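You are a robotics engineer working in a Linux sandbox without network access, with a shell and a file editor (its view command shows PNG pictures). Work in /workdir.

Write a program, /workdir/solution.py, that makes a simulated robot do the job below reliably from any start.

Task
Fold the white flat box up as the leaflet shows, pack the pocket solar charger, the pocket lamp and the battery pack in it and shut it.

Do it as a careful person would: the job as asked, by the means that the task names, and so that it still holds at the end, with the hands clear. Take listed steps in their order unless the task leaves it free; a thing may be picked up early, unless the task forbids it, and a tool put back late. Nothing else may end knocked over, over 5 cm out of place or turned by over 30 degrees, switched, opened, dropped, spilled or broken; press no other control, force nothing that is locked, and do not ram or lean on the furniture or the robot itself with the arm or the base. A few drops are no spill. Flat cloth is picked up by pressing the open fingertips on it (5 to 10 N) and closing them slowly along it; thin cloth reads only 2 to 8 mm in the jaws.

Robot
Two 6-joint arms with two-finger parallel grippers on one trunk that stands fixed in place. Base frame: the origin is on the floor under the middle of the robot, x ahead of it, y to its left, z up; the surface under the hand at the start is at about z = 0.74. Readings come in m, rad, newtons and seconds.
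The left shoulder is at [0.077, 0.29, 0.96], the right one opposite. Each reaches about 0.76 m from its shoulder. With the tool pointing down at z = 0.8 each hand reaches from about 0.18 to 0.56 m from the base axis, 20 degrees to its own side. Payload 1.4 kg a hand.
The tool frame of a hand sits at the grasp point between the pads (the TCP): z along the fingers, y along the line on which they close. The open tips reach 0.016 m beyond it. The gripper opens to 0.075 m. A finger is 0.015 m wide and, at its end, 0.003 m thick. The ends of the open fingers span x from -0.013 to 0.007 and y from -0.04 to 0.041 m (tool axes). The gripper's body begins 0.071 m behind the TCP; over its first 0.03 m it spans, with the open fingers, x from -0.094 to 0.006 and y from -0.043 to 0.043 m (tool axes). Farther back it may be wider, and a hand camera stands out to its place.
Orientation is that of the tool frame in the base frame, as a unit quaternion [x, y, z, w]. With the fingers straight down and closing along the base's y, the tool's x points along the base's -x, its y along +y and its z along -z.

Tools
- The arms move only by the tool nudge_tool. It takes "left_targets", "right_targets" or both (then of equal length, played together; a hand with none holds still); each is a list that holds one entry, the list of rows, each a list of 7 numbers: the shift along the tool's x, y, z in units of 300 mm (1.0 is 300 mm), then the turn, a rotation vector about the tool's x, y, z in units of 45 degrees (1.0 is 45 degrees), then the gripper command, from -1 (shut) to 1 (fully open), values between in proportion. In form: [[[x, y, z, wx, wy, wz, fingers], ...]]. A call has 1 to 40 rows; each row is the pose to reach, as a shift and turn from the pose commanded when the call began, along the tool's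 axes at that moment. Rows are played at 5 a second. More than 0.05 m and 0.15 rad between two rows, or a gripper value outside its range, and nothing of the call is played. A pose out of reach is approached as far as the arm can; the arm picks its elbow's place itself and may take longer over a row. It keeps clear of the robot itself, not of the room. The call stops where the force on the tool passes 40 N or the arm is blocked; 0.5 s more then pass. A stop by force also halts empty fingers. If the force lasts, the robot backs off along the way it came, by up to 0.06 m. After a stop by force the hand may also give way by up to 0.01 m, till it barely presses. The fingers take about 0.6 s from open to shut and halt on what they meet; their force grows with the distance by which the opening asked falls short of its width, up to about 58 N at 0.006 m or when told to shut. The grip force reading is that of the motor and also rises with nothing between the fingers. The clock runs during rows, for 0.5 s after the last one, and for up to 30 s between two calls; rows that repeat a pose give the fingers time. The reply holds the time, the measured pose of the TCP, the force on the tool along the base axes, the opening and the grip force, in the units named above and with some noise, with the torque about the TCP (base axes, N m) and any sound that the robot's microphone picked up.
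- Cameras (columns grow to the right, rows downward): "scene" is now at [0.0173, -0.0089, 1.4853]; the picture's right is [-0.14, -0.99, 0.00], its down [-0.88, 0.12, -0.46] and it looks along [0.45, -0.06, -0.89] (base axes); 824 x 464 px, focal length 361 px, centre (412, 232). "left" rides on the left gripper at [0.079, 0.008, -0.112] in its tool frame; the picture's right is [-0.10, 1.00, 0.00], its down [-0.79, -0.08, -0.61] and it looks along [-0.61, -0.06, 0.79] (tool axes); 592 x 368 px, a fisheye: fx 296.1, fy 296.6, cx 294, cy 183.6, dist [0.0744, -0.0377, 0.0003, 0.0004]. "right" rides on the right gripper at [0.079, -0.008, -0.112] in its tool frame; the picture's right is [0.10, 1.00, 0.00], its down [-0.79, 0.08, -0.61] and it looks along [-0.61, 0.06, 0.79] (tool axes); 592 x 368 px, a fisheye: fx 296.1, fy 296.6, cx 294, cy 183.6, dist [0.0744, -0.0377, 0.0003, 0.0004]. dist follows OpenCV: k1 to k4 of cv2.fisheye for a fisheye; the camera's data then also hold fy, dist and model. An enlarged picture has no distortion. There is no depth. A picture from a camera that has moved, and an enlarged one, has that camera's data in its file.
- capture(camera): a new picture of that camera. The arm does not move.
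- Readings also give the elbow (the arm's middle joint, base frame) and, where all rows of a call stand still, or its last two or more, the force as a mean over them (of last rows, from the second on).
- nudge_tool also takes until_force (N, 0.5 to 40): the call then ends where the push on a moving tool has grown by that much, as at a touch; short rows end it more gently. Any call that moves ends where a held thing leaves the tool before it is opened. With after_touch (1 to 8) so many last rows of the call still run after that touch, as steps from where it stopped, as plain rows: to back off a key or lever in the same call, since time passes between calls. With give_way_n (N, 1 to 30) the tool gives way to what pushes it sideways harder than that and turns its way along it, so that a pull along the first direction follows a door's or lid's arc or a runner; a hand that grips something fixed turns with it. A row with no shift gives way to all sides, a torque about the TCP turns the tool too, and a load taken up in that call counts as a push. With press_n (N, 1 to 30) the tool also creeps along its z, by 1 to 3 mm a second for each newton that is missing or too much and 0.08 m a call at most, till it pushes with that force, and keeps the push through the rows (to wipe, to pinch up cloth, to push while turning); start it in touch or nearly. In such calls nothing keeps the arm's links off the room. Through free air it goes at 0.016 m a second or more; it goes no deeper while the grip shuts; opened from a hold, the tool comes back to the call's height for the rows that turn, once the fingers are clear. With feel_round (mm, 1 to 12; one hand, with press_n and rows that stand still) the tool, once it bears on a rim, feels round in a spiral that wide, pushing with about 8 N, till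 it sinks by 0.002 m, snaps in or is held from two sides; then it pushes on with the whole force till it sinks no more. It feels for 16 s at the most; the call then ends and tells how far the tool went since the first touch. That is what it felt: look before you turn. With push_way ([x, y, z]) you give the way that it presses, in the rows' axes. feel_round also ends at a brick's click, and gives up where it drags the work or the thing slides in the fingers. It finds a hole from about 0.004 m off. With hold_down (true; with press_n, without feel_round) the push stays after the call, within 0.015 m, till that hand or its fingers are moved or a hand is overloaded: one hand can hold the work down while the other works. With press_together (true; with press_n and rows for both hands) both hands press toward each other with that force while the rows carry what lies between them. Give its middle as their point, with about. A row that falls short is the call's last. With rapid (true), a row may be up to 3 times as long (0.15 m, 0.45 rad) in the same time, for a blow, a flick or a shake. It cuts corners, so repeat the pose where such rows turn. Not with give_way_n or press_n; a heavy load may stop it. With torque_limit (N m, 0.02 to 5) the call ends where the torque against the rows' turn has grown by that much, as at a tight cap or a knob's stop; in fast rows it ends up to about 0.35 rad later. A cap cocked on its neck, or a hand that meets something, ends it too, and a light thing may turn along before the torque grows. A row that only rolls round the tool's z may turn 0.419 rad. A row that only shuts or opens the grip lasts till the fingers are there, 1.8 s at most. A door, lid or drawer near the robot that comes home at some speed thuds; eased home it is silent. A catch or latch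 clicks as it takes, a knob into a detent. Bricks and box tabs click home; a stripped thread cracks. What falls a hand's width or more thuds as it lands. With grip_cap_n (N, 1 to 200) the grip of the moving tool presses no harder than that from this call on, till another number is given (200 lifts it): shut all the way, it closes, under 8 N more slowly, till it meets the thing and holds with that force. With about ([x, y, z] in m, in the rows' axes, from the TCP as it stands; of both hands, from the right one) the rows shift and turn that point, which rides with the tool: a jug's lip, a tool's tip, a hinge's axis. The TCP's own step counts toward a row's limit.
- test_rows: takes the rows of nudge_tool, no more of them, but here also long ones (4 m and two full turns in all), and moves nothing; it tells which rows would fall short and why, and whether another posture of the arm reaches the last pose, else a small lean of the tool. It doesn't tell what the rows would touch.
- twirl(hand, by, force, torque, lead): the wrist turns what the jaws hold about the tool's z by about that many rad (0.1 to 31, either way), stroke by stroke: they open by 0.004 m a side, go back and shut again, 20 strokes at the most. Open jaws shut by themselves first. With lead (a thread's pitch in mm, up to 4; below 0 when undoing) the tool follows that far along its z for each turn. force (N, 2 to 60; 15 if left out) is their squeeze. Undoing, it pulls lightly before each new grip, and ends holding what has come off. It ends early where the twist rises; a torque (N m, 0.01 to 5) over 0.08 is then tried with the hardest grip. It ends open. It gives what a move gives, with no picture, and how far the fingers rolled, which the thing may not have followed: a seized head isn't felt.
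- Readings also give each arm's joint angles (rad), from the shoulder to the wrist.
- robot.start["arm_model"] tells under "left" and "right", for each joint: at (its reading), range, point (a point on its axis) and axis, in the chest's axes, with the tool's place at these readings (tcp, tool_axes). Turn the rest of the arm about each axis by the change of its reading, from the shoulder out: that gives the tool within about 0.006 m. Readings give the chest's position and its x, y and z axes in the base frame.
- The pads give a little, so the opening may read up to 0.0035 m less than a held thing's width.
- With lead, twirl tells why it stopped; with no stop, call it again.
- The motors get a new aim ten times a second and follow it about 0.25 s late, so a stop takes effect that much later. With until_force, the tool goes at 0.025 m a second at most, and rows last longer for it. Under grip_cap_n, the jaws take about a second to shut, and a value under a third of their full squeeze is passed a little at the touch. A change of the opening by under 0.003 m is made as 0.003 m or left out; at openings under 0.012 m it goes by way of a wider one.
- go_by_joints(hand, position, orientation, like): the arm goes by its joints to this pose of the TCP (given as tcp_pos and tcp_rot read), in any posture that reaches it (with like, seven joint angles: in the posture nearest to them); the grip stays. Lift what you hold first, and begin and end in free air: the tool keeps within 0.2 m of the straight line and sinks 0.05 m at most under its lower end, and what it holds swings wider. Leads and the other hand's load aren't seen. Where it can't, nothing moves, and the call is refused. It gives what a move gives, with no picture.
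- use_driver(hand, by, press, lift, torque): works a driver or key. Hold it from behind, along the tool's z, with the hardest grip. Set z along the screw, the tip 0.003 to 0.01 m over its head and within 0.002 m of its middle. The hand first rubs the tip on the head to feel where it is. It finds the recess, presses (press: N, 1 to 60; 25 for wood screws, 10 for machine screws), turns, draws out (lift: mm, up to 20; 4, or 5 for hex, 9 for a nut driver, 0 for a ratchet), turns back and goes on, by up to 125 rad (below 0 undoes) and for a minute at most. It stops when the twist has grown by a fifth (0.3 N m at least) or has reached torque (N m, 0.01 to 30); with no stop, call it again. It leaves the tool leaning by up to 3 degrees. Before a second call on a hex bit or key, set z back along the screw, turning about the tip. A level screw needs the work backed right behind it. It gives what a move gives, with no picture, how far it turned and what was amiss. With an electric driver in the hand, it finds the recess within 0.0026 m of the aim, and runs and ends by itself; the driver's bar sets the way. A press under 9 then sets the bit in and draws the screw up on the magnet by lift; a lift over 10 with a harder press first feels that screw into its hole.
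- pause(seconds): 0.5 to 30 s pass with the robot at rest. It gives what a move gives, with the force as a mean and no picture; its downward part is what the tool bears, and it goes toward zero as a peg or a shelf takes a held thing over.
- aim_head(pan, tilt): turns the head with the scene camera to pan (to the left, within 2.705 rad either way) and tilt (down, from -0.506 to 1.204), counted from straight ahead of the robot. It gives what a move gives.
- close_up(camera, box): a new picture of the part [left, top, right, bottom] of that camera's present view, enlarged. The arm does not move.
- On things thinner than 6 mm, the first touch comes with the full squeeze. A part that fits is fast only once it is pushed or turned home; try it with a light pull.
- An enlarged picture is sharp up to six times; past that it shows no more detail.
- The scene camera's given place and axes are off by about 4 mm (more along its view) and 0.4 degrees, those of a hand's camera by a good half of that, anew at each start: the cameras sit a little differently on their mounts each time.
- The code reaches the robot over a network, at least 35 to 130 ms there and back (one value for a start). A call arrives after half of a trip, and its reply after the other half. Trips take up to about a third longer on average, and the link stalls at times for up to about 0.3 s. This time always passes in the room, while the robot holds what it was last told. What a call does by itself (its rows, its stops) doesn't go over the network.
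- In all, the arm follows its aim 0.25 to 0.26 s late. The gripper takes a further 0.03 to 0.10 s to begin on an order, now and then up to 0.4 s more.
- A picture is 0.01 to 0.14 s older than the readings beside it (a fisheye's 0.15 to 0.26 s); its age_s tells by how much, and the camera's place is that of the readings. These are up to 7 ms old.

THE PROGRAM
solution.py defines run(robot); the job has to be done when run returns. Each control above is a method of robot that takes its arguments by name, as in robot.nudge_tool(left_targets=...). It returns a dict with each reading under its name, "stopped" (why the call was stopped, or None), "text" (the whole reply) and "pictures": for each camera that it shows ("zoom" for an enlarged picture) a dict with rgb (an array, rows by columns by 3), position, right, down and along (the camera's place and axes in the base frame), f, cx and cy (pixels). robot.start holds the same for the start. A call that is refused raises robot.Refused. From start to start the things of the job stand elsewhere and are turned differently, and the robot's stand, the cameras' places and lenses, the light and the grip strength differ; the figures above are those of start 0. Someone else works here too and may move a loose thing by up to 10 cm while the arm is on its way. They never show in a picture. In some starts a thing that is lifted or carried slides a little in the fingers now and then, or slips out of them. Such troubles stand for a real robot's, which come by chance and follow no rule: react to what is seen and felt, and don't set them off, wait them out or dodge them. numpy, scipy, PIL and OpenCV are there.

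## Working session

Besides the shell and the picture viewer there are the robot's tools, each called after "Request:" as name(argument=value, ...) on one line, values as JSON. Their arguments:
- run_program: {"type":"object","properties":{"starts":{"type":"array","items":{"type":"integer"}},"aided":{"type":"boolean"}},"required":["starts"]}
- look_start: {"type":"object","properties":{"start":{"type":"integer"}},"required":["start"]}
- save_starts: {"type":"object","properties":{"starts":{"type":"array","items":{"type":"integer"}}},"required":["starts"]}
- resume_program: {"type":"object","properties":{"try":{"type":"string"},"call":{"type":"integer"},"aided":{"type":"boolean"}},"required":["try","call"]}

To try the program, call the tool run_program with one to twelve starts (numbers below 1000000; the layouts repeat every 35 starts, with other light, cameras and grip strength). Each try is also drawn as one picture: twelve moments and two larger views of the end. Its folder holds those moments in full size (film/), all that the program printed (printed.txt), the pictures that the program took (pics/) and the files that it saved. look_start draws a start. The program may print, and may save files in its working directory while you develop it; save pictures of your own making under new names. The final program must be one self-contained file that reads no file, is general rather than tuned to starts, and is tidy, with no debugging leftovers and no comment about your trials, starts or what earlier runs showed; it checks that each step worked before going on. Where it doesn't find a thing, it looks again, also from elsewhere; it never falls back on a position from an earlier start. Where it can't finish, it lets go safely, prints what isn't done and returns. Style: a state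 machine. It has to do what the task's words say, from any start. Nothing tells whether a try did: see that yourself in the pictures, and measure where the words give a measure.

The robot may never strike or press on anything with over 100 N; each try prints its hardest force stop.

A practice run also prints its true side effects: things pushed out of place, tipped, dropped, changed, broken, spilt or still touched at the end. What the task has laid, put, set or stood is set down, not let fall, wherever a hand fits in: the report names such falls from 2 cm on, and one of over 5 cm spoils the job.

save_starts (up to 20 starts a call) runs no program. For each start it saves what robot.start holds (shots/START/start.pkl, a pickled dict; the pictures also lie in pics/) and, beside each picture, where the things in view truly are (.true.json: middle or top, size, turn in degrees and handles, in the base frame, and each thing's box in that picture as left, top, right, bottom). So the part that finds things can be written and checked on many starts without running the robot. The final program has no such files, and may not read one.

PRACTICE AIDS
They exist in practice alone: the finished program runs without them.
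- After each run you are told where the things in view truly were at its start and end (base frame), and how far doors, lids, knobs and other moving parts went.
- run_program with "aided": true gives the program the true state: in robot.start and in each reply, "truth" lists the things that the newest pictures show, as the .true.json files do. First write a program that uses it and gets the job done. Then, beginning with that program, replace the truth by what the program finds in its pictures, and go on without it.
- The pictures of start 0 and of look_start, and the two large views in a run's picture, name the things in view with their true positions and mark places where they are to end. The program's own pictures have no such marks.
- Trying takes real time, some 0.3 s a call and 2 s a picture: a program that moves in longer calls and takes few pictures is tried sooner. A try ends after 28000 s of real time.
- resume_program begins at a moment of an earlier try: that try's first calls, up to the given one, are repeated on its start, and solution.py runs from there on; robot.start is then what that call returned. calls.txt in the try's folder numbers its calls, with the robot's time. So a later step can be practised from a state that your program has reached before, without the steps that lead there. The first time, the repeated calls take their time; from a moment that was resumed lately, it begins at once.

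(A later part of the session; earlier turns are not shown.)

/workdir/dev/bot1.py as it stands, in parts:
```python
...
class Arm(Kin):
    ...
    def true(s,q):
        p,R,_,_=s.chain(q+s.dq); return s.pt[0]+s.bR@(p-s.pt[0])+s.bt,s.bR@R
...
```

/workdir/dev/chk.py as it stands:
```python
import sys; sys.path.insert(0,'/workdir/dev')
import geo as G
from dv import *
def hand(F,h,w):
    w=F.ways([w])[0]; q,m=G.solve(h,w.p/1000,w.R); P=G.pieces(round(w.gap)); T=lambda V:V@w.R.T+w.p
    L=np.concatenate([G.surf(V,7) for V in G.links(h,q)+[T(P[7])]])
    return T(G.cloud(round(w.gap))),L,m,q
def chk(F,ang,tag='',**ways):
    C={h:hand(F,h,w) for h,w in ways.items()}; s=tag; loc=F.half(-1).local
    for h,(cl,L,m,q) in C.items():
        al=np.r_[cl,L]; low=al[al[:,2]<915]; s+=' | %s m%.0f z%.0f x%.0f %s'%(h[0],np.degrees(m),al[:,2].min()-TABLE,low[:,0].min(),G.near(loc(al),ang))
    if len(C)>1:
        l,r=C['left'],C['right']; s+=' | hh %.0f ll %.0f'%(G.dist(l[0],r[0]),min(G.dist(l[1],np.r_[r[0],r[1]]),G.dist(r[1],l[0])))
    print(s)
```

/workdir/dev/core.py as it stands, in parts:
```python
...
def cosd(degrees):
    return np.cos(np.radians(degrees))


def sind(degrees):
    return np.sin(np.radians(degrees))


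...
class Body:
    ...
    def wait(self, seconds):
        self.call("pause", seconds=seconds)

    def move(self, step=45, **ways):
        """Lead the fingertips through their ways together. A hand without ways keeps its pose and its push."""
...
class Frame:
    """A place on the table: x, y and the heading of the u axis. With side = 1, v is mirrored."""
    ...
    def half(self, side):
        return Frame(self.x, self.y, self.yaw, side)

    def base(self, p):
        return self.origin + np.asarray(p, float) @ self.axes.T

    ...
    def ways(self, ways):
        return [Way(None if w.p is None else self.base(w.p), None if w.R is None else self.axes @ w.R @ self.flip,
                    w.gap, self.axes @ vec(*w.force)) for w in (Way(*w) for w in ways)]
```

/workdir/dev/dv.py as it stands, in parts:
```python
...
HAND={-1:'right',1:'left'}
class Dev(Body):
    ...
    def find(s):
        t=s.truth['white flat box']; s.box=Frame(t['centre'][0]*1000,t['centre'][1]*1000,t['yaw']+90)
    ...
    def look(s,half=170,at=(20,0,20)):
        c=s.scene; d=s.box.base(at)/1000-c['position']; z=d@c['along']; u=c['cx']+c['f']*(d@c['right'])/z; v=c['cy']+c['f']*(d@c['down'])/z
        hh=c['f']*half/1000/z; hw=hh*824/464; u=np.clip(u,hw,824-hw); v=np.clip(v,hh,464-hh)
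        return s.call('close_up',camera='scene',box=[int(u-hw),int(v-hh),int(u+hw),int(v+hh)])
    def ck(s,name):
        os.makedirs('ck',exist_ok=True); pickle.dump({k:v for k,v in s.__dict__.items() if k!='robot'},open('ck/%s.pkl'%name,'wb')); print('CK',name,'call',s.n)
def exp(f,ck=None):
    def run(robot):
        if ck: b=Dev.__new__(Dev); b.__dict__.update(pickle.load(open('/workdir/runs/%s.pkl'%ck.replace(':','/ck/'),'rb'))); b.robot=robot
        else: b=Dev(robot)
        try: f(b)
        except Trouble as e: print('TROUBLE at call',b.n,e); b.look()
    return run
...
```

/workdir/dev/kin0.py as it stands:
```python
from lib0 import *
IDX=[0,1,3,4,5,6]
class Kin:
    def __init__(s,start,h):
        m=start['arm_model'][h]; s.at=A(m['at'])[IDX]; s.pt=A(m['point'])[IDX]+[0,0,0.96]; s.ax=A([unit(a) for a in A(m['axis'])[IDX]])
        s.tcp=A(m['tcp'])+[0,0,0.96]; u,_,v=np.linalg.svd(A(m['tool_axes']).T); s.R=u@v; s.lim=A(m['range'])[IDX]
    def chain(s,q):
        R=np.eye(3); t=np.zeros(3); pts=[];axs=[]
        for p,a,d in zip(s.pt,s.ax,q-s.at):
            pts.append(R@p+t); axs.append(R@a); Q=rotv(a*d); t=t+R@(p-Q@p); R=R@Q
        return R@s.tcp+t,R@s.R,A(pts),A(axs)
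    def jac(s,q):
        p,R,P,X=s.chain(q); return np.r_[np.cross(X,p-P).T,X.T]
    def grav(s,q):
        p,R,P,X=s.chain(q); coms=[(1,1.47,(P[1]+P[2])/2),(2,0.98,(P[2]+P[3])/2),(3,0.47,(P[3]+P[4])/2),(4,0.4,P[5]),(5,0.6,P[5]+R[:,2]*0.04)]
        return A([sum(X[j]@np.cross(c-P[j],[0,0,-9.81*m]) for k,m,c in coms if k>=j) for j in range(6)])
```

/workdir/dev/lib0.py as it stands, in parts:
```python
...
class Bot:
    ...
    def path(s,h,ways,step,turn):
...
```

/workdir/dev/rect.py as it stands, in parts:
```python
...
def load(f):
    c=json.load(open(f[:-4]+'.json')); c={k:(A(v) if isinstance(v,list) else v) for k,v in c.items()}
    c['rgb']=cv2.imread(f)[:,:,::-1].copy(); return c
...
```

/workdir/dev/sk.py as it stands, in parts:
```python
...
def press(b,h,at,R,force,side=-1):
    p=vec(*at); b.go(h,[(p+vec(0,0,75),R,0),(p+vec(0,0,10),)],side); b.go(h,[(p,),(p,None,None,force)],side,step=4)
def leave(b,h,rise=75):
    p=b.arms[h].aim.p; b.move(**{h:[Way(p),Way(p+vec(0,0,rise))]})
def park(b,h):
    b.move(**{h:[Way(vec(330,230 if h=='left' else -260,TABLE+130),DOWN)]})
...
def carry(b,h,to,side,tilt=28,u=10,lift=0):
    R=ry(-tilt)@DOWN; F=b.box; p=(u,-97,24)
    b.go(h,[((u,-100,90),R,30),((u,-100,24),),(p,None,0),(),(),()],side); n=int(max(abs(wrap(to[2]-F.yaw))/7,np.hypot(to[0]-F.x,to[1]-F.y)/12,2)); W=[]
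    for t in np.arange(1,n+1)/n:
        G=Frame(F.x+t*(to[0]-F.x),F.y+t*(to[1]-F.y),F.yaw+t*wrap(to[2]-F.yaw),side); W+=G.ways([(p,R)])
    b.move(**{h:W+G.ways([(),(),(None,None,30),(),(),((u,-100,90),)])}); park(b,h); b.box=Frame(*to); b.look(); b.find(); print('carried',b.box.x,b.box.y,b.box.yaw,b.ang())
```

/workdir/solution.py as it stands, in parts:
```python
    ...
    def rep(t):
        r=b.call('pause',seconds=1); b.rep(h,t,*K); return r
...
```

```bash
cd /workdir; for f in e19 e23 e24 e25 e26 e27 e28 e29; do echo "## $f"; cat dev/$f.py; done; cat dev/rect.py; cat dev/mont.py; cat dev/cal3.py; ls runs/038_start63/pics | tail -5; ls start0/pics
```

```text
## e19
import sys; sys.path.insert(0,'/workdir/dev')
from sk import *
def f(b):
    b.move(left=[Way(vec(330,230,870),DOWN)],right=[Way(vec(330,-260,870),DOWN)]); b.look()
    shift(b,'left','pocket solar charger',(300,165,0),48); park(b,'left'); b.look()
    shift(b,'left','pocket lamp',(400,172,0),34); park(b,'left'); b.look()
    for s in (-1,1):
        o=HAND[-s]; press(b,o,(0,10,3),rx(-25)@DOWN,(0,-4,-20),s); side(b,s); leave(b,o)
        if s<0: park(b,o); b.go('right',[((0,-60,90),rx(25)@DOWN)])
    park(b,'right')
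    R=ry(0)@rx(-4)@DOWN
    b.go('left',[((0,99,90),R,40),((0,99,25),),(None,None,0),(),(),()])
    b.go('left',[((10,150,25),)],step=15); b.go('left',[(None,None,40),(),(),((10,150,90),)]); park(b,'left'); b.look(); b.find(); print(b.box.x,b.box.y,b.box.yaw); b.ck('sides')
    for s in (1,-1):
        o=HAND[-s]; press(b,o,(-15,60,3),rx(-15)@DOWN,(0,0,-12),s); ear(b,s,-1); ear(b,s,1,top=140 if s>0 else 135); leave(b,o); park(b,HAND[s]); park(b,o)
    b.look(); print(b.ang()); b.ck('ears')
run=exp(f)
## e23
import sys; sys.path.insert(0,'/workdir/dev')
from sk import *
W=lambda lean,roll=0:ry(-lean)@rx(roll)@rz(90)@DOWN
def f(b):
    b.find(); h='left'; K=('fw','wt','iw','rfe','rs'); go=lambda w,**kw:b.go(h,w,**kw); v=-8; push=11
    carry(b,'left',(385,-50,-90),1); b.ck('B')
    press(b,'right',(32,-8,3),ry(35)@rx(10)@rz(90)@DOWN,(-4,0,-20))
    R=W(5,0)
    go([((-162,v,100),R,0),((-162,v,12),)]); b.ck('start')
    go([((-162,v,-1),R,0,(0,0,-2)),((-153,v,-1),R,0,(1,0,-3)),((-151,v,-1),R,0,(5,0,-4)),((-149,v,-1),R,0,(push,0,-3))],step=4); b.rep(h,'edge',*K)
    lift=lambda z,f,g=0,R=R:((-55-np.sqrt(94**2-z*z),v,z),R,0,(f,0,g))
    go([lift(z,push,2) for z in (2,5,9,14)]); b.rep(h,'lift',*K)
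    go([lift(20,10,1),lift(28,9,1)]); b.rep(h,'lift',*K)
    go([lift(36,8,1),lift(46,6,1,W(10,0))]); b.rep(h,'lift',*K)
    go([lift(56,5,1,W(15,0)),lift(66,4,0,W(20,0))]); b.rep(h,'lift',*K)
    def arc(a,f=3,r=78,R=W(25)):
        n=vec(sind(a),0,cosd(a)); return (vec(-56.5-r*cosd(a),v,1.5+r*sind(a))-n*4,R,0,n*f)
    go([arc(60,r=82),arc(75),arc(90)],step=15); b.rep(h,'up',*K); b.look(); b.ck('up')
    go([arc(100,7)],step=8); b.rep(h,'more',*K)
    def top(a,f=8,r=31):
        n=vec(cosd(a),0,-sind(a)); return (vec(-55+r*sind(a),v,50+r*cosd(a))-n*4,W(25-a/8),0,n*f)
    for a in (30,50,70,90,110): go([top(a)],step=8); b.rep(h,a,*K)
    b.look(); b.wait(5); go([((-30,v,80),W(10))]); b.rep(h,'off',*K); b.look(); b.ck('over')
run=exp(f,'026_start63:ears')
## e24
import sys; sys.path.insert(0,'/workdir/dev')
from sk import *
W=lambda lean,roll=0:ry(-lean)@rx(roll)@rz(90)@DOWN
def f(b):
    b.find(); h='left'; K=('fw','wt','iw','rfe','rs'); go=lambda w,**kw:b.go(h,w,**kw); v=-8
    b.go('right',[((-59,-64,90),W(0),30),((-59,-64,28),),(None,None,0),(),(),()]); b.go('right',[((-59,-64,54),)],step=10)
    R=W(35); go([((-175,v,100),R,0),((-170,v,10),)]); b.look(); print([(k,b.box.local(vec(*b.truth[k]['centre'])*1000)) for k in ('inner wall','white flat box')],b.ang(*K))
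    go([((-165,v,0),R,0,(0,0,-1)),((-140,v,0),R,0,(1,0,-1))],step=8); b.rep(h,'under',*K)
    b.go('right',[((-59,-64,30),),(),(None,None,30),(),(),((-59,-64,90),)],step=12)
    press(b,'right',(32,-8,3),ry(35)@rx(10)@rz(90)@DOWN,(-4,0,-20)); b.look(); b.rep(h,'held',*K); b.ck('under')
    def arc(a,f=3,r=78,R=W(30)):
        n=vec(sind(a),0,cosd(a)); return (vec(-56.5-r*cosd(a),v,1.5+r*sind(a))-n*4,R,0,n*f)
    go([arc(15,r=80),arc(30),arc(45)],step=12); b.rep(h,'up',*K)
    go([arc(60),arc(75),arc(90)],step=15); b.rep(h,'up',*K); b.look(); b.ck('up')
    go([arc(100,7)],step=8); b.rep(h,'more',*K)
    def top(a,f=8,r=31):
        n=vec(cosd(a),0,-sind(a)); return (vec(-55+r*sind(a),v,50+r*cosd(a))-n*4,W(30-a/8),0,n*f)
    for a in (30,50,70,90,110): go([top(a)],step=8); b.rep(h,a,*K)
    b.look(); b.wait(5); go([((-30,v,80),W(10))]); b.rep(h,'off',*K); b.look(); b.ck('over')
run=exp(f,'032_start63:B')
## e25
import sys; sys.path.insert(0,'/workdir/dev')
from sk import *
W=lambda lean,roll=0:ry(-lean)@rx(roll)@rz(90)@DOWN
def f(b):
    b.find(); h='left'; K=('fw','wt','iw','rfe','rs'); go=lambda w,**kw:b.go(h,w,**kw); v=-3
    def far(p,lean,gap,F): return (vec(*p)-(gap/2+1.5)*vec(cosd(lean),0,sind(lean)),W(lean),gap,F)
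    def top(a,lean,f,r=32,gap=44):
        n=vec(cosd(a),0,-sind(a)); return far(vec(-55+r*sind(a),v,48+r*cosd(a))-n*3,lean,gap,n*f)
    go([top(-10,30,3,gap=g) for g in (10,20,32,44)]); b.rep(h,'open',*K)
    go([top(a,l,f) for a,l,f in ((10,28,5),(30,26,6),(50,24,7),(70,22,7))],step=8); b.rep(h,70,*K)
    go([top(90,20,7)],step=8); b.rep(h,90,*K)
    go([far((-22,v,35),15,44,(0,0,-7))],step=6); b.rep(h,'z35',*K)
    go([far((-22,v,20),8,44,(0,0,-6))],step=6); b.rep(h,'z20',*K); b.look()
    for g,u,fz in ((36,-26,-5),(26,-34,-4),(16,-42,-2)): go([far((u,v,20),g/8,g,(0,0,fz)),(None,None,None,(0,0,fz))]); b.rep(h,g,*K)
    go([((-53,v,20),W(0),0),(),(),()]); b.rep(h,b.arms[h].width,*K); b.look(); b.wait(2)
    go([(None,None,36),(),()]); b.rep(h,'open',*K); go([((-53,v,90),)]); leave(b,'right'); park(b,h); park(b,'right'); b.look(); print(b.ang()); b.ck('front')
run=exp(f,'033_start63:up')
## e26
import sys; sys.path.insert(0,'/workdir/dev')
from sk import *
W=lambda lean,roll=0:ry(-lean)@rx(roll)@rz(90)@DOWN
def f(b):
    b.find(); h='left'; K=('fw','wt','iw','rfe','rs'); go=lambda w,**kw:b.go(h,w,**kw); v=-3
    def far(p,lean,gap,F): return (vec(*p)-(gap/2+1.5)*vec(cosd(lean),0,sind(lean)),W(lean),gap,F)
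    def top(a,lean,f,r=32,gap=44):
        n=vec(cosd(a),0,-sind(a)); return far(vec(-55+r*sind(a),v,48+r*cosd(a))-n*3,lean,gap,n*f)
    go([top(-10,30,3,gap=g) for g in (10,20,32,44)]); b.rep(h,'open',*K)
    go([top(a,l,f) for a,l,f in ((10,28,5),(30,26,6),(50,24,7),(70,22,7))],step=8); b.rep(h,70,*K)
    go([top(90,20,7)],step=8); b.rep(h,90,*K)
    go([far((-22,v,35),15,44,(0,0,-7))],step=6); b.rep(h,'z35',*K)
    go([far((-22,v,20),8,44,(0,0,-6))],step=6); b.rep(h,'z20',*K); b.look()
    for g,u,fz in ((36,-26,-5),(26,-34,-4),(18,-40,-2)): go([far((u,v,20),g/8,g,(0,0,fz))])
    b.ck('half')
    def rep(t):
        r=b.call('pause',seconds=2); print(r['left_gripper_force'],end=' '); b.rep(h,'%s w%.1f'%(t,b.arms[h].width),*K)
    go([((-47,v,14),W(0),22),((-47,v,8),W(0),22)]); rep('low')
    for g in (18,14): go([((-58+g/2,v,8),W(0),g)]); rep(g)
    go([((-52,v,8),W(0),0),(),(),()]); rep('shut'); rep('wait'); b.look(70,(-50,50,15))
    go([((-52,v,8),W(10),0)]); rep('back'); go([((-52,v,8),W(-8),0)]); rep('fwd')
    go([((-52,v,8),W(0),0,(0,0,-15))]); rep('down'); b.look(70,(-50,50,15))
    go([(),(None,None,36),(),()]); b.rep(h,'open',*K); go([((-53,v,90),)]); leave(b,'right'); park(b,h); park(b,'right'); b.look(); print(b.ang()); b.ck('front')
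run=exp(f,'033_start63:up')
## e27
import sys; sys.path.insert(0,'/workdir/dev')
from sk import *
W=lambda lean,roll=0:ry(-lean)@rx(roll)@rz(90)@DOWN
def f(b):
    b.find(); h='left'; K=('fw','wt','iw','rfe','rs'); go=lambda w,**kw:b.go(h,w,**kw); v=-3
    def far(p,lean,gap,F): return (vec(*p)-(gap/2+1.5)*vec(cosd(lean),0,sind(lean)),W(lean),gap,F)
    def top(a,lean,f,r=32,gap=44):
        n=vec(cosd(a),0,-sind(a)); return far(vec(-55+r*sind(a),v,48+r*cosd(a))-n*3,lean,gap,n*f)
    go([top(-10,30,3,gap=g) for g in (10,20,32,44)]); b.rep(h,'open',*K)
    go([top(a,l,f) for a,l,f in ((10,28,5),(30,26,6),(50,24,7),(70,22,7))],step=8); b.rep(h,70,*K)
    go([top(90,20,7)],step=8); b.rep(h,90,*K)
    go([far((-22,v,35),15,44,(0,0,-7))],step=6); b.rep(h,'z35',*K)
    go([far((-21,v,20),8,44,(0,0,-6)),far((-18,v,9),4,44,(0,0,-6))],step=6); b.rep(h,'z9',*K); go([far((-18,v,7),2,44,(0,0,-6))],step=6); b.rep(h,'z9',*K)
    def rep(t):
        r=b.call('pause',seconds=1); print(r['left_gripper_force'],end=' '); b.rep(h,'%s w%.1f'%(t,b.arms[h].width),*K); return r
    for g in (34,26,20,16): go([((-59+g/2,v,7),W(0),g,(0,0,-3))]); rep(g)
    go([((-53,v,7),W(0),0,(0,0,-3)),(None,None,None,(0,0,-3))]); rep('shut')
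    go([(),(None,None,30),(),()]); b.rep(h,'open',*K); go([((-53,v,65),),(None,W(0),0),(),()]); b.ck('pinched')
    go([((-51,v,50),)])
    for F in (10,20,30): go([((-51,v,47),None,None,(0,0,-F))],step=4); r=rep(F)
    print(r['text'][-400:],list(r))
    leave(b,h); leave(b,'right'); park(b,h); park(b,'right'); b.look(); print(b.ang()); b.ck('front')
run=exp(f,'033_start63:up')
## e28
import sys; sys.path.insert(0,'/workdir/dev')
from sk import *
def f(b):
    b.find(); h='left'; K=('fw','wt','iw','rfe','rs'); go=lambda w,**kw:b.go(h,w,**kw); v=-3
    def rep(t):
        r=b.call('pause',seconds=1); b.rep(h,t,*K); return r
    leave(b,'right'); park(b,'right')
    go([((-50,v,70),DOWN)]); go([((-50,v,52),)]); rep('above')
    for F in (5,10,15,20,25,30): go([((-50,v,48),None,None,(F/12,0,-F))],step=4); r=rep(F)
    b.wait(5); go([((-50,v,48),),((-50,v,55),)]); rep('off'); leave(b,h); park(b,h); b.look(); print(b.ang()); b.ck('front')
run=exp(f,'036_start63:pinched')
## e29
import sys; sys.path.insert(0,'/workdir/dev')
from sk import *
def f(b):
    b.find(); h='left'; K=('fw','wt','iw','rfe','rs'); go=lambda w,**kw:b.go(h,w,**kw); v=-3
    def rep(t):
        r=b.call('pause',seconds=1); b.rep(h,t,*K); return r
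    b.wait(20); print(b.ang())
    go([((-50,v,90),DOWN,0)]); go([((-50,v,52),)]); rep('above')
    for F in (5,10,15,20,25,30): go([((-50,v,48),None,None,(F/12,0,-F))],step=4); r=rep(F)
    b.wait(5); go([((-50,v,48),),((-50,v,55),)]); rep('off'); leave(b,h); park(b,h); b.look(); print(b.ang()); b.ck('front')
run=exp(f,'035_start63:front')
import json,cv2,numpy as np,sys
sys.path.insert(0,'/workdir/dev')
from lib0 import *
def load(f):
    c=json.load(open(f[:-4]+'.json')); c={k:(A(v) if isinstance(v,list) else v) for k,v in c.items()}
    c['rgb']=cv2.imread(f)[:,:,::-1].copy(); return c
def project(c,P):
    d=A(P)-c['position']; x=d@c['right']; y=d@c['down']; z=d@c['along']
    if c.get('model')=='fisheye':
        r=np.hypot(x,y); t=np.arctan2(r,z); k=c['dist']; t2=t*t
        s=t*(1+t2*(k[0]+t2*(k[1]+t2*(k[2]+t2*k[3]))))/np.maximum(r,1e-9)
        return np.stack([c['cx']+c['f']*x*s,c['cy']+c['fy']*y*s],-1)
    return np.stack([c['cx']+c['f']*x/z,c['cy']+c['f']*y/z],-1)
if __name__=='__main__':
    S=0.00025; yaw=-2.3; C=A([0.402,-0.12,0.743])
    us=np.arange(0.27,-0.18,-S); vs=np.arange(0.16,-0.16,-S)
    U,V=np.meshgrid(us,vs,indexing='ij'); P=C+np.stack([U,V,0*U],-1)@rz(yaw).T
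    acc=np.zeros(U.shape+(3,)); w=np.zeros(U.shape)
    for n in range(2,8):
        c=load(f'runs/004_start0/pics/00{n}_zoom.png'); uv=(project(c,P)-0.5).astype(np.float32)
        im=cv2.remap(c['rgb'],uv[...,0],uv[...,1],cv2.INTER_LINEAR)
        m=(uv[...,0]>1)&(uv[...,0]<822)&(uv[...,1]>1)&(uv[...,1]<462)
        acc+=im*m[...,None]; w+=m
    im=(acc/np.maximum(w,1)[...,None]).astype(np.uint8)
    cv2.imwrite('pics/rect.png',im[:,:,::-1])
    g=im.min(2); m=(g>125).astype(np.uint8)
    cs,hh=cv2.findContours(m,cv2.RETR_CCOMP,cv2.CHAIN_APPROX_NONE)
    for c in cs:
        if cv2.contourArea(c)>1200:
            p=cv2.approxPolyDP(c,2.5,True)[:,0]
            print(cv2.contourArea(c),[(round(float(us[b])*1000,1),round(float(vs[a])*1000,1)) for a,b in p])
    prof=im[:,540:740].mean((1,2)); prof=cv2.GaussianBlur(prof[:,None],(1,0),sigmaX=1,sigmaY=4)[:,0]
    print([(round(us[i]*1000,1),int(prof[i])) for i in range(20,len(us)-20) if prof[i]==prof[i-14:i+15].min() and 120<prof[i]<np.median(prof[max(0,i-60):i+60])-4])
    for a,b in [(1000,1150),(400,500)]:
        prof=im[a:b].mean((0,2)); prof=cv2.GaussianBlur(prof[:,None],(1,0),sigmaX=1,sigmaY=4)[:,0]
        print([(round(vs[i]*1000,1),int(prof[i])) for i in range(20,len(vs)-20) if prof[i]==prof[i-14:i+15].min() and 120<prof[i]<np.median(prof[max(0,i-60):i+60])-4])
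import sys,glob
from PIL import Image, ImageDraw
# usage: mont.py out cols width files...
out,cols,w=sys.argv[1],int(sys.argv[2]),int(sys.argv[3]); fs=sys.argv[4:]
ims=[Image.open(f).convert('RGB') for f in fs]
h=int(w*464/824); rows=(len(ims)+cols-1)//cols
M=Image.new('RGB',(w*cols,h*rows))
for k,(f,im) in enumerate(zip(fs,ims)):
    s=min(w/im.width,h/im.height); im=im.resize((int(im.width*s),int(im.height*s)),Image.LANCZOS)
    ImageDraw.Draw(im).text((3,3),f.split('/')[-1][:-4],fill=(255,255,0))
    M.paste(im,((k%cols)*w,(k//cols)*h))
M.save(out)
import sys; sys.path.insert(0,'/workdir/dev')
from kin0 import *
from scipy.optimize import least_squares
for run in ('005_start28','005_start63'):
    start,res=pickle.load(open(f'runs/{run}/res.pkl','rb'))
    for h in ('left','right'):
        K=Kin(start,h); D=[(A(r[h+'_joint angles'])[IDX],A(r[h+'_tcp_pos']),Rot.from_quat(r[h+'_tcp_rot']).as_matrix(),pt,Rt) for hh,r,pt,Rt,n in res if hh==h and n>130]
        G=A([K.grav(d[0]) for d in D]); Q=A([d[0] for d in D]); Qm=Q.mean(0)
        for mode in ['scale','base','base+scale','sign']:
            def f(x):
                o=[]
                for (q,p,R,pt,Rt),g in zip(D,G):
                    dq=x[:6]+(x[12:18]*(q-Qm) if 'scale' in mode else 0)+(x[12:18]*np.tanh(g/0.05) if 'sign' in mode else 0)
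                    a,Aa,_,_=K.chain(q); b,B,_,_=K.chain(q+dq)
                    if 'base' in mode:
                        Rb=rotv(x[21:24]); b=K.pt[0]+Rb@(b-K.pt[0])+x[18:21]; B=Rb@B
                    Rm=B@Aa.T@R; pm=p+b-a
                    o.append(np.r_[(pm+Rm@x[6:9]-pt)*1000,np.degrees(logr(Rm@rotv(x[9:12])@Rt.T))*5])
                return np.r_[np.ravel(o),x[:6]/0.1,x[6:9]/0.005,x[9:12]/0.005,x[12:18]/0.05,x[18:21]/0.02,x[21:]/0.05]
            s=least_squares(f,np.zeros(24),loss='soft_l1'); r=s.fun[:-24].reshape(-1,6)
            print(run[-2:],h[0],mode,'dq',np.degrees(s.x[:6]).round(1),'m',(s.x[6:9]*1000).round(1),'k',np.degrees(s.x[12:18]).round(1),'b',(s.x[18:21]*1000).round(1),np.degrees(s.x[21:]).round(1),'res',(np.median(abs(r),0)*1.48).round(1))
158_zoom.json
158_zoom.png
183_zoom.json
183_zoom.png
000_left.json
000_left.png
000_right.json
000_right.png
000_scene.json
000_scene.png
```

View /workdir/start0/pics/000_scene.png

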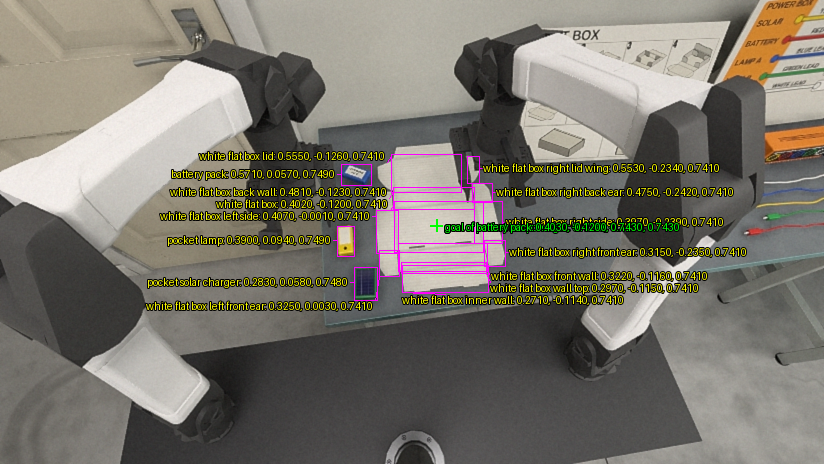

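View /workdir/runs/038_start63/pics/183_zoom.png

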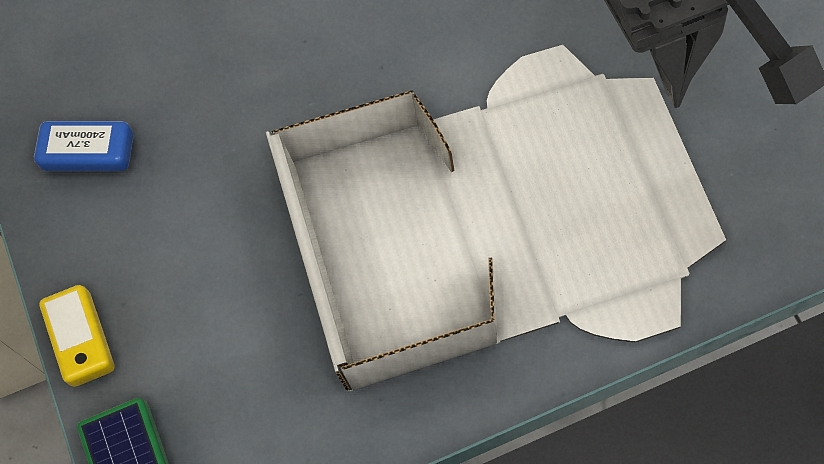

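```bash
cd /workdir; cat runs/038_start63/printed.txt | tail -30; ls runs/038_start63; ls pics | head -80; python3 - <<'E'
import pickle
d=pickle.load(open('runs/038_start63/ck/front.pkl','rb')) if False else None
import json
t=json.load(open('shots/28/pics/000_scene.true.json')) if False else None
E
ls shots/28 shots/28/pics
```

```text
fw 90 wt 76 iw 103 rfe 90 rs 89 lfe 90 bw 0 ls 89 rbe 74 lbe 76 lid 0 rw 0 lw 0 fl 0
above (-48 -5 51) F (0 -0 -1) fw 90 wt 76 iw 103 rfe 90 rs 89 
 TEXT heard: click, click
5 (-47 -7 47) F (-1 -0 -6) fw 89 wt 81 iw 98 rfe 90 rs 89 
10 (-47 -7 46) F (0 -1 -11) fw 89 wt 81 iw 98 rfe 90 rs 89 
15 (-46 -7 45) F (1 1 -15) fw 89 wt 82 iw 98 rfe 90 rs 89 
20 (-45 -8 43) F (-0 -1 -18) fw 90 wt 86 iw 94 rfe 90 rs 89 
25 (-45 -8 42) F (-1 -0 -23) fw 90 wt 90 iw 89 rfe 90 rs 89 
30 (-45 -11 39) F (-0 -0 -27) fw 90 wt 91 iw 88 rfe 90 rs 89 
off (-48 -5 53) F (-1 -1 -0) fw 89 wt 91 iw 88 rfe 90 rs 89 
fw 89 wt 91 iw 88 rfe 90 rs 89 lfe 90 bw -0 ls 89 rbe 74 lbe 76 lid 0 rw 0 lw 0 fl 0
CK front call 145
calls.txt
ck
film
film.png
pics
printed.txt
solution.py
a.png
m0.png
m1.png
rect.png
s0.png
s1.png
s2.png
z003.png
z004.png
shots/28:
pics
start.pkl

shots/28/pics:
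000_left.json
000_left.png
000_left.true.json
000_right.json
000_right.png
000_right.true.json
000_scene.json
000_scene.png
000_scene.true.json
```

View /workdir/pics/s0.png

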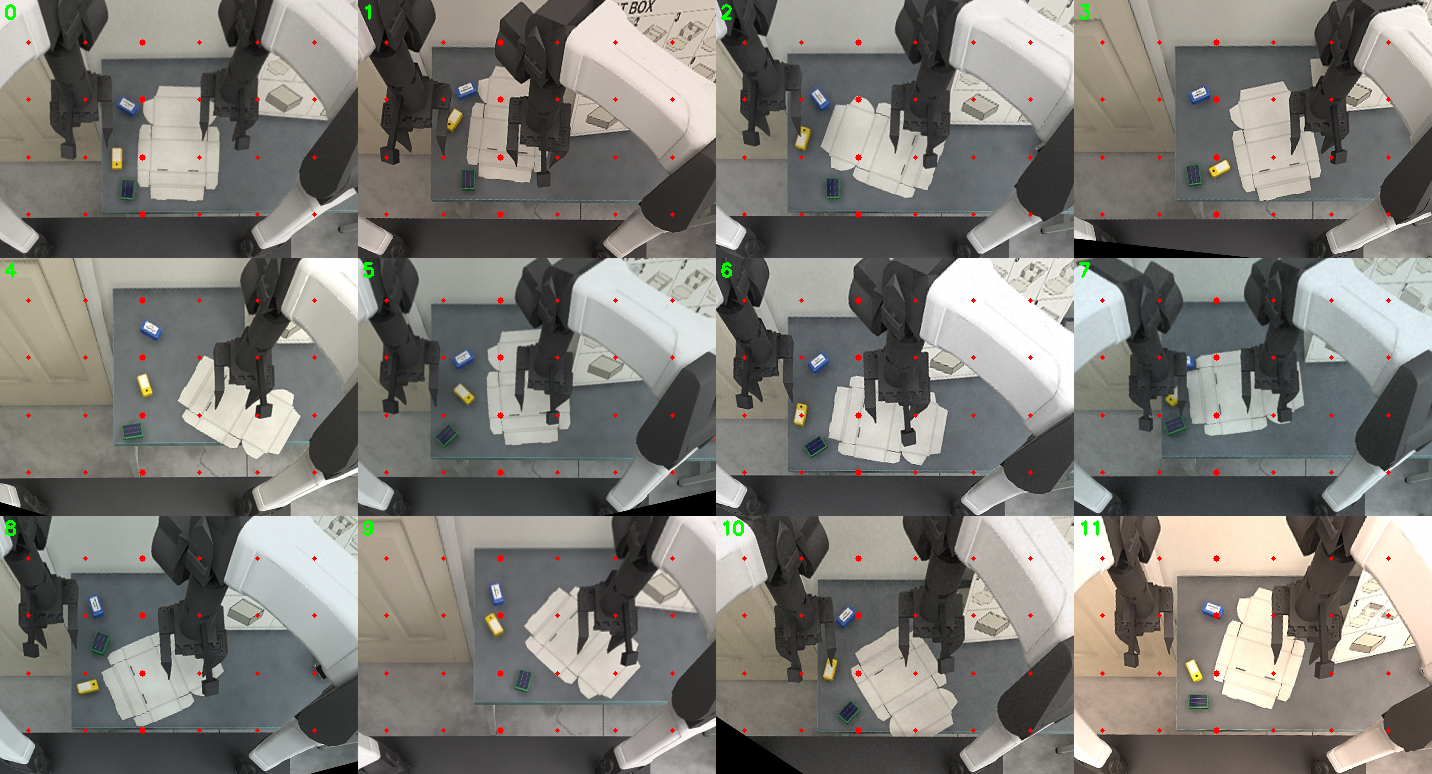

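```bash
cd /workdir; cat dev/survey.py; python3 - <<'E'
import json
t=json.load(open('shots/28/pics/000_scene.true.json'))
t=t if isinstance(t,list) else t.get('things',t)
print([x['name'] for x in t])
E
```

```text
import sys; sys.path.insert(0,'/workdir/dev')
from rect import *
S=0.0035; xs=np.arange(0.95,0.05,-S); ys=np.arange(0.5,-0.75,-S); X,Y=np.meshgrid(xs,ys,indexing='ij'); P=np.stack([X,Y,0*X+0.74],-1)
ims=[]
for n in range(int(sys.argv[1]),int(sys.argv[2])):
    c=load(f'shots/{n}/pics/000_scene.png'); uv=(project(c,P)-0.5).astype(np.float32)
    im=cv2.remap(c['rgb'],uv[...,0],uv[...,1],cv2.INTER_LINEAR)
    for x in (0.2,0.4,0.6,0.8):
        for y in (0.4,0.2,0,-0.2,-0.4,-0.6): cv2.circle(im,(int((0.5-y)/S),int((0.95-x)/S)),2 if y else 3,(255,0,0),-1)
    cv2.putText(im,str(n),(4,18),0,0.6,(0,255,0),2); ims.append(im)
while len(ims)%4: ims.append(ims[0]*0)
cv2.imwrite(sys.argv[3],np.concatenate([np.concatenate(ims[i:i+4],1) for i in range(0,len(ims),4)])[:,:,::-1])
['white flat box', 'pocket solar charger', 'white flat box inside', 'pocket lamp', 'battery pack', 'white flat box front wall', 'white flat box wall top', 'white flat box inner wall', 'white flat box right front ear', 'white flat box right side', 'white flat box back wall', 'white flat box left front ear', 'white flat box left side', 'white flat box right back ear', 'white flat box left back ear', 'white flat box lid']
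```

```bash
cd /workdir; cat >> dev/sk.py <<'E'
def hinge(F,u,v,yaw=0,side=-1):
    p=F.half(side).base((u,v,0)); return Frame(p[0],p[1],F.yaw+yaw*(-side),side)
def fold(b,h,H,L,K,push=13,top=16,amax=150,tilt=0,lift=True,hold=6,r=None):
    go=lambda w,**kw:b.move(**{h:H.ways(w)},**kw); T=ry(-tilt)@DOWN; R=rx(5)@T; r=r or L-12
    if lift:
        go([((0,-L-10,100),R,0),((0,-L-10,10),)])
        go([((0,-L-10,-1),R,0,(0,0,-2)),((0,-L-1.5,-1),R,0,(0,1,-3)),((0,-L+.5,-1),R,0,(0,5,-4)),((0,-L+2.5,-1),R,0,(0,push,-3))],step=4)
        up=lambda z:((0,4.5-np.sqrt(L*L-z*z),z),R,0,(0,push,2))
        go([up(z) for z in (2,5,9,13,17)]); b.rep(h,'lift',*K); z=17
        for i in range(4):
            m=b.arms[h].tip()[2]-TABLE
            if m>21: break
            z+=1+0.3*(25-m); go([up(z)]); b.rep(h,'lift',*K)
        R=rx(40)@T
        go([(),((0,-L-18,25),),((0,-L-13,8),R)]); b.rep(h,'off',*K)
        go([((0,-L-10,0),R,0,(0,0,-1)),((0,-L+6,0),R,0,(0,2,-1))],step=6)
    R=rx(40)@T
    go([((0,-L+14,16),R,0,(0,3,3))],step=6)
    def arc(a,f=4):
        n=vec(0,sind(a),cosd(a)); return (vec(0,-r*cosd(a),1.5+r*sind(a))-n*3.5,R,0,n*f)
    go([arc(a) for a in range(60,amax,15)]+[arc(amax,8),arc(amax,top),arc(amax,top)],step=12); b.rep(h,'over',*K); b.wait(hold)
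    go([arc(x,0) for x in (amax,120,90)]+[((0,-30,35),),((0,-30,90),)],step=25); b.rep(h,'off',*K)
E
cat > dev/e30.py <<'E'
import sys; sys.path.insert(0,'/workdir/dev')
from sk import *
def f(b):
    b.find(); carry(b,'left',(320,-45,0),1,tilt=15)
    for s in (-1,1):
        h=HAND[s]; o=HAND[-s]; H=hinge(b.box,165,-92,0,s)
        press(b,o,(150,20,3),rx(-25)@ry(-12)@DOWN,(0,-4,-20),s); fold(b,h,H,36.7,(h[0]+'w','lid','bw'),amax=160,tilt=12); leave(b,o)
        b.go(o,[((100,130,110),)],s); b.go(h,[((100,-130,110),)],s)
    park(b,'left'); park(b,'right'); b.look(); b.find(); print(b.ang()); b.ck('wings')
    carry(b,'left',(370,0,-90),1,tilt=20); b.ck('B2')
    H=hinge(b.box,204.6,0,90)
    b.move(left=H.ways([((0,52,80),rx(-25)@DOWN,0),((0,52,12),)])); b.move(left=H.ways([((0,52,3),),((0,52,3),None,None,(0,-4,-20))]),step=4)
    fold(b,'right',H,36.9,('fl','lid','bw'),amax=170,top=20,hold=10); b.look(); leave(b,'left'); park(b,'left'); park(b,'right'); b.look(); b.wait(10); print(b.ang()); b.ck('flap')
run=exp(f,'038_start63:front')
E
cat > dev/c1.py <<'E'
from chk import *
import itertools
ang=dict(s=90,fe=90,be=76,fw=90,wt=90,iw=90)
for s in (-1,1):
    F=Frame(320,-45,0,s); h=HAND[s]; o=HAND[-s]
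    for p,R in (((165,-139,0),rx(5)@ry(-12)@DOWN),((165,-139,0),rx(40)@ry(-12)@DOWN),((165,-68,12),rx(40)@ry(-12)@DOWN)):
        chk(F,ang,str(s),**{h:(p,R,0),o:((150,20,3),rx(-25)@ry(-12)@DOWN,0)})
F=Frame(370,0,-90)
for p,R in (((252,0,0),rx(5)),((252,0,0),rx(40)),((180,0,8),rx(40))):
    chk(F,dict(ang,w=90),'flap',right=(p,rz(90)@R@DOWN,0),left=((152,0,3),rz(90)@rx(-25)@DOWN,0))
for F in (Frame(372,-60,-96,1),Frame(320,-45,0,1),Frame(370,0,-90,1)): chk(F,ang,'carry',left=((10,-97,24),ry(-15)@DOWN,0))
E
cd dev; python3 c1.py; cd ..; cp dev/e30.py solution.py
```

```text
-1 | r m58 z-1 x361 {'rw': 7} | l m63 z1 x346 {'lid': 1} | hh inf ll inf
-1 | r m49 z-3 x361 {'rw': 8} | l m63 z1 x346 {'lid': 1} | hh inf ll inf
-1 | r m52 z9 x361 {'lid': 7} | l m63 z1 x346 {'lid': 1} | hh inf ll inf
1 | l m53 z-1 x361 {'lw': 7} | r m70 z1 x346 {'lid': 1} | hh inf ll inf
1 | l m53 z-3 x361 {'lw': 8} | r m70 z1 x346 {'lid': 1} | hh inf ll inf
1 | l m57 z9 x361 {'lid': 7} | r m70 z1 x346 {'lid': 1} | hh inf ll inf
flap | r m57 z-0 x274 {} | l m53 z2 x274 {'lid': 0, 'fl': 5} | hh 64 ll 58
flap | r m49 z-2 x274 {} | l m53 z2 x274 {'lid': 0, 'fl': 5} | hh inf ll inf
flap | r m48 z6 x274 {} | l m53 z2 x274 {'lid': 0, 'fl': 5} | hh 24 ll 67
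carry | l m-1 z22 x418 {'ls': 0}
carry | l m62 z22 x199 {'ls': 0}
carry | l m35 z22 x424 {'ls': 0}
```

```bash
cd /workdir; sed -i 's/,1,tilt=15)/,1)/; s/,1,tilt=20)/,1)/' dev/e30.py; cp dev/e30.py solution.py
```

```text
(no output)
```

Request:
resume_program(try="038_start63", call=145, aided=true)

```text
start 63: the program ran to its end; ended at 370 s after 24 calls; force stops 0; side effects: pk box lid is still touched; picture: runs/039_start63/film.png
truly, at the start (base frame, m): white flat box middle [0.378, -0.088, 0.741], turned -90.0 degrees; pocket solar charger middle [0.356, 0.105, 0.748], turned 56.0 degrees; white flat box inside top [0.38, -0.088, 0.743], turned -90.0 degrees; pocket lamp middle [0.453, 0.107, 0.749], turned -126.0 degrees; battery pack middle [0.548, 0.113, 0.749], turned -26.0 degrees; white flat box front wall middle [0.299, -0.088, 0.741], turned to -0.0 degrees (shut 90.0, open 0.0); white flat box wall top middle [0.273, -0.088, 0.741], turned to -0.0 degrees (shut 90.0, open 0.0); white flat box inner wall middle [0.248, -0.088, 0.741], turned to -0.0 degrees (shut 90.0, open 0.0); white flat box right front ear middle [0.297, -0.207, 0.741], turned to -0.0 degrees (shut 90.0, open 0.0); white flat box right side middle [0.378, -0.207, 0.741], turned to 0.0 degrees (shut 90.0, open 0.0); white flat box left front ear middle [0.297, 0.031, 0.741], turned to -0.0 degrees (shut 90.0, open 0.0); white flat box back wall middle [0.458, -0.088, 0.741], turned to -0.0 degrees (shut 90.0, open 0.0); white flat box left side middle [0.378, 0.031, 0.741], turned to 0.0 degrees (shut 90.0, open 0.0); white flat box right back ear middle [0.457, -0.207, 0.741], turned to 0.0 degrees (shut 90.0, open 0.0); white flat box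 left back ear middle [0.457, 0.031, 0.741], turned to 0.0 degrees (shut 90.0, open 0.0); white flat box lid middle [0.532, -0.088, 0.741], turned to -0.0 degrees (shut 90.0, open 0.0)
truly, at the end (base frame, m): white flat box middle [0.329, -0.045, 0.742], turned -90.0 degrees; pocket solar charger middle [0.299, 0.162, 0.748], turned 90.0 degrees; white flat box inside top [0.331, -0.045, 0.743], turned -90.0 degrees; pocket lamp middle [0.399, 0.168, 0.749], turned -90.0 degrees; battery pack middle [0.548, 0.12, 0.749], turned -25.0 degrees; white flat box lid middle [0.483, -0.044, 0.742], turned to 0.1 degrees (shut 90.0, open 0.0); white flat box left lid wing middle [0.485, 0.064, 0.744], turned to 9.8 degrees (shut 90.0, open 0.0); white flat box back wall middle [0.409, -0.044, 0.742], turned to -0.1 degrees (shut 90.0, open 0.0); white flat box right lid wing middle [0.485, -0.148, 0.753], turned to 43.3 degrees (shut 90.0, open 0.0); white flat box lid flap middle [0.552, -0.044, 0.742], turned to 0.1 degrees (shut 90.0, open 0.0); white flat box right back ear middle [0.389, -0.117, 0.764], turned to 74.4 degrees (shut 90.0, open 0.0); white flat box left back ear middle [0.388, 0.027, 0.764], turned to 76.5 degrees (shut 90.0, open 0.0); white flat box left side middle [0.329, 0.052, 0.764], turned to 91.0 degrees (shut 90.0, open 0.0); white flat box right side middle [0.329, -0.141, 0.764], turned to 89.3 degrees (shut 90.0, open 0.0); white flat box inner wall middle [0.28, -0.045, 0.764], turned to 87.8 degrees (shut 90.0, open 0.0); white flat box wall top middle [0.276, -0.045, 0.786], turned to 91.3 degrees (shut 90.0, open 0.0)
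truly, parts that move: white flat box front wall turns from 90 (shut) to 0 (open) degrees: -0 at the start, -0 to 89.6 on the way, 89.4 at the end; white flat box wall top turns from 90 (shut) to 0 (open) degrees: -0 at the start, -0 to 91.4 on the way, 91.3 at the end; white flat box inner wall turns from 90 (shut) to 0 (open) degrees: -0 at the start, -0 to 102.6 on the way, 87.8 at the end; white flat box right front ear turns from 90 (shut) to 0 (open) degrees: -0 at the start, -0 to 89.6 on the way, 89.6 at the end; white flat box right side turns from 90 (shut) to 0 (open) degrees: 0 at the start, 0 to 89.3 on the way, 89.3 at the end; white flat box left front ear turns from 90 (shut) to 0 (open) degrees: -0 at the start, -0 to -0 on the way, -0 at the end; white flat box back wall turns from 90 (shut) to 0 (open) degrees: -0 at the start, -0.1 to -0 on the way, -0.1 at the end; white flat box left side turns from 90 (shut) to 0 (open) degrees: 0 at the start, 0 to 91 on the way, 91 at the end
carried 329.0 -45.0 0.0 fw 89 wt 91 iw 88 rfe 90 rs 89 lfe 90 bw -0 ls 91 rbe 74 lbe 76 lid 0 rw 0 lw 0 fl 0
lift (164 -44 38) F (-0 -2 0) rw 7 lid 0 bw -0 
off (164 -143 8) F (2 -1 0) rw 7 lid 0 bw -0 
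over (162 -93 -1) F (-0 10 -14) rw 69 lid 0 bw -0 
off (165 -124 88) F (1 -1 1) rw 43 lid 0 bw -0 
 STOP 168 stopped in row 5 (left hand): the arm was blocked; the commanded pose is now the measured 
TROUBLE at call 168 stopped in row 5 (left hand): the arm was blocked; the commanded pose is now the measured one
```

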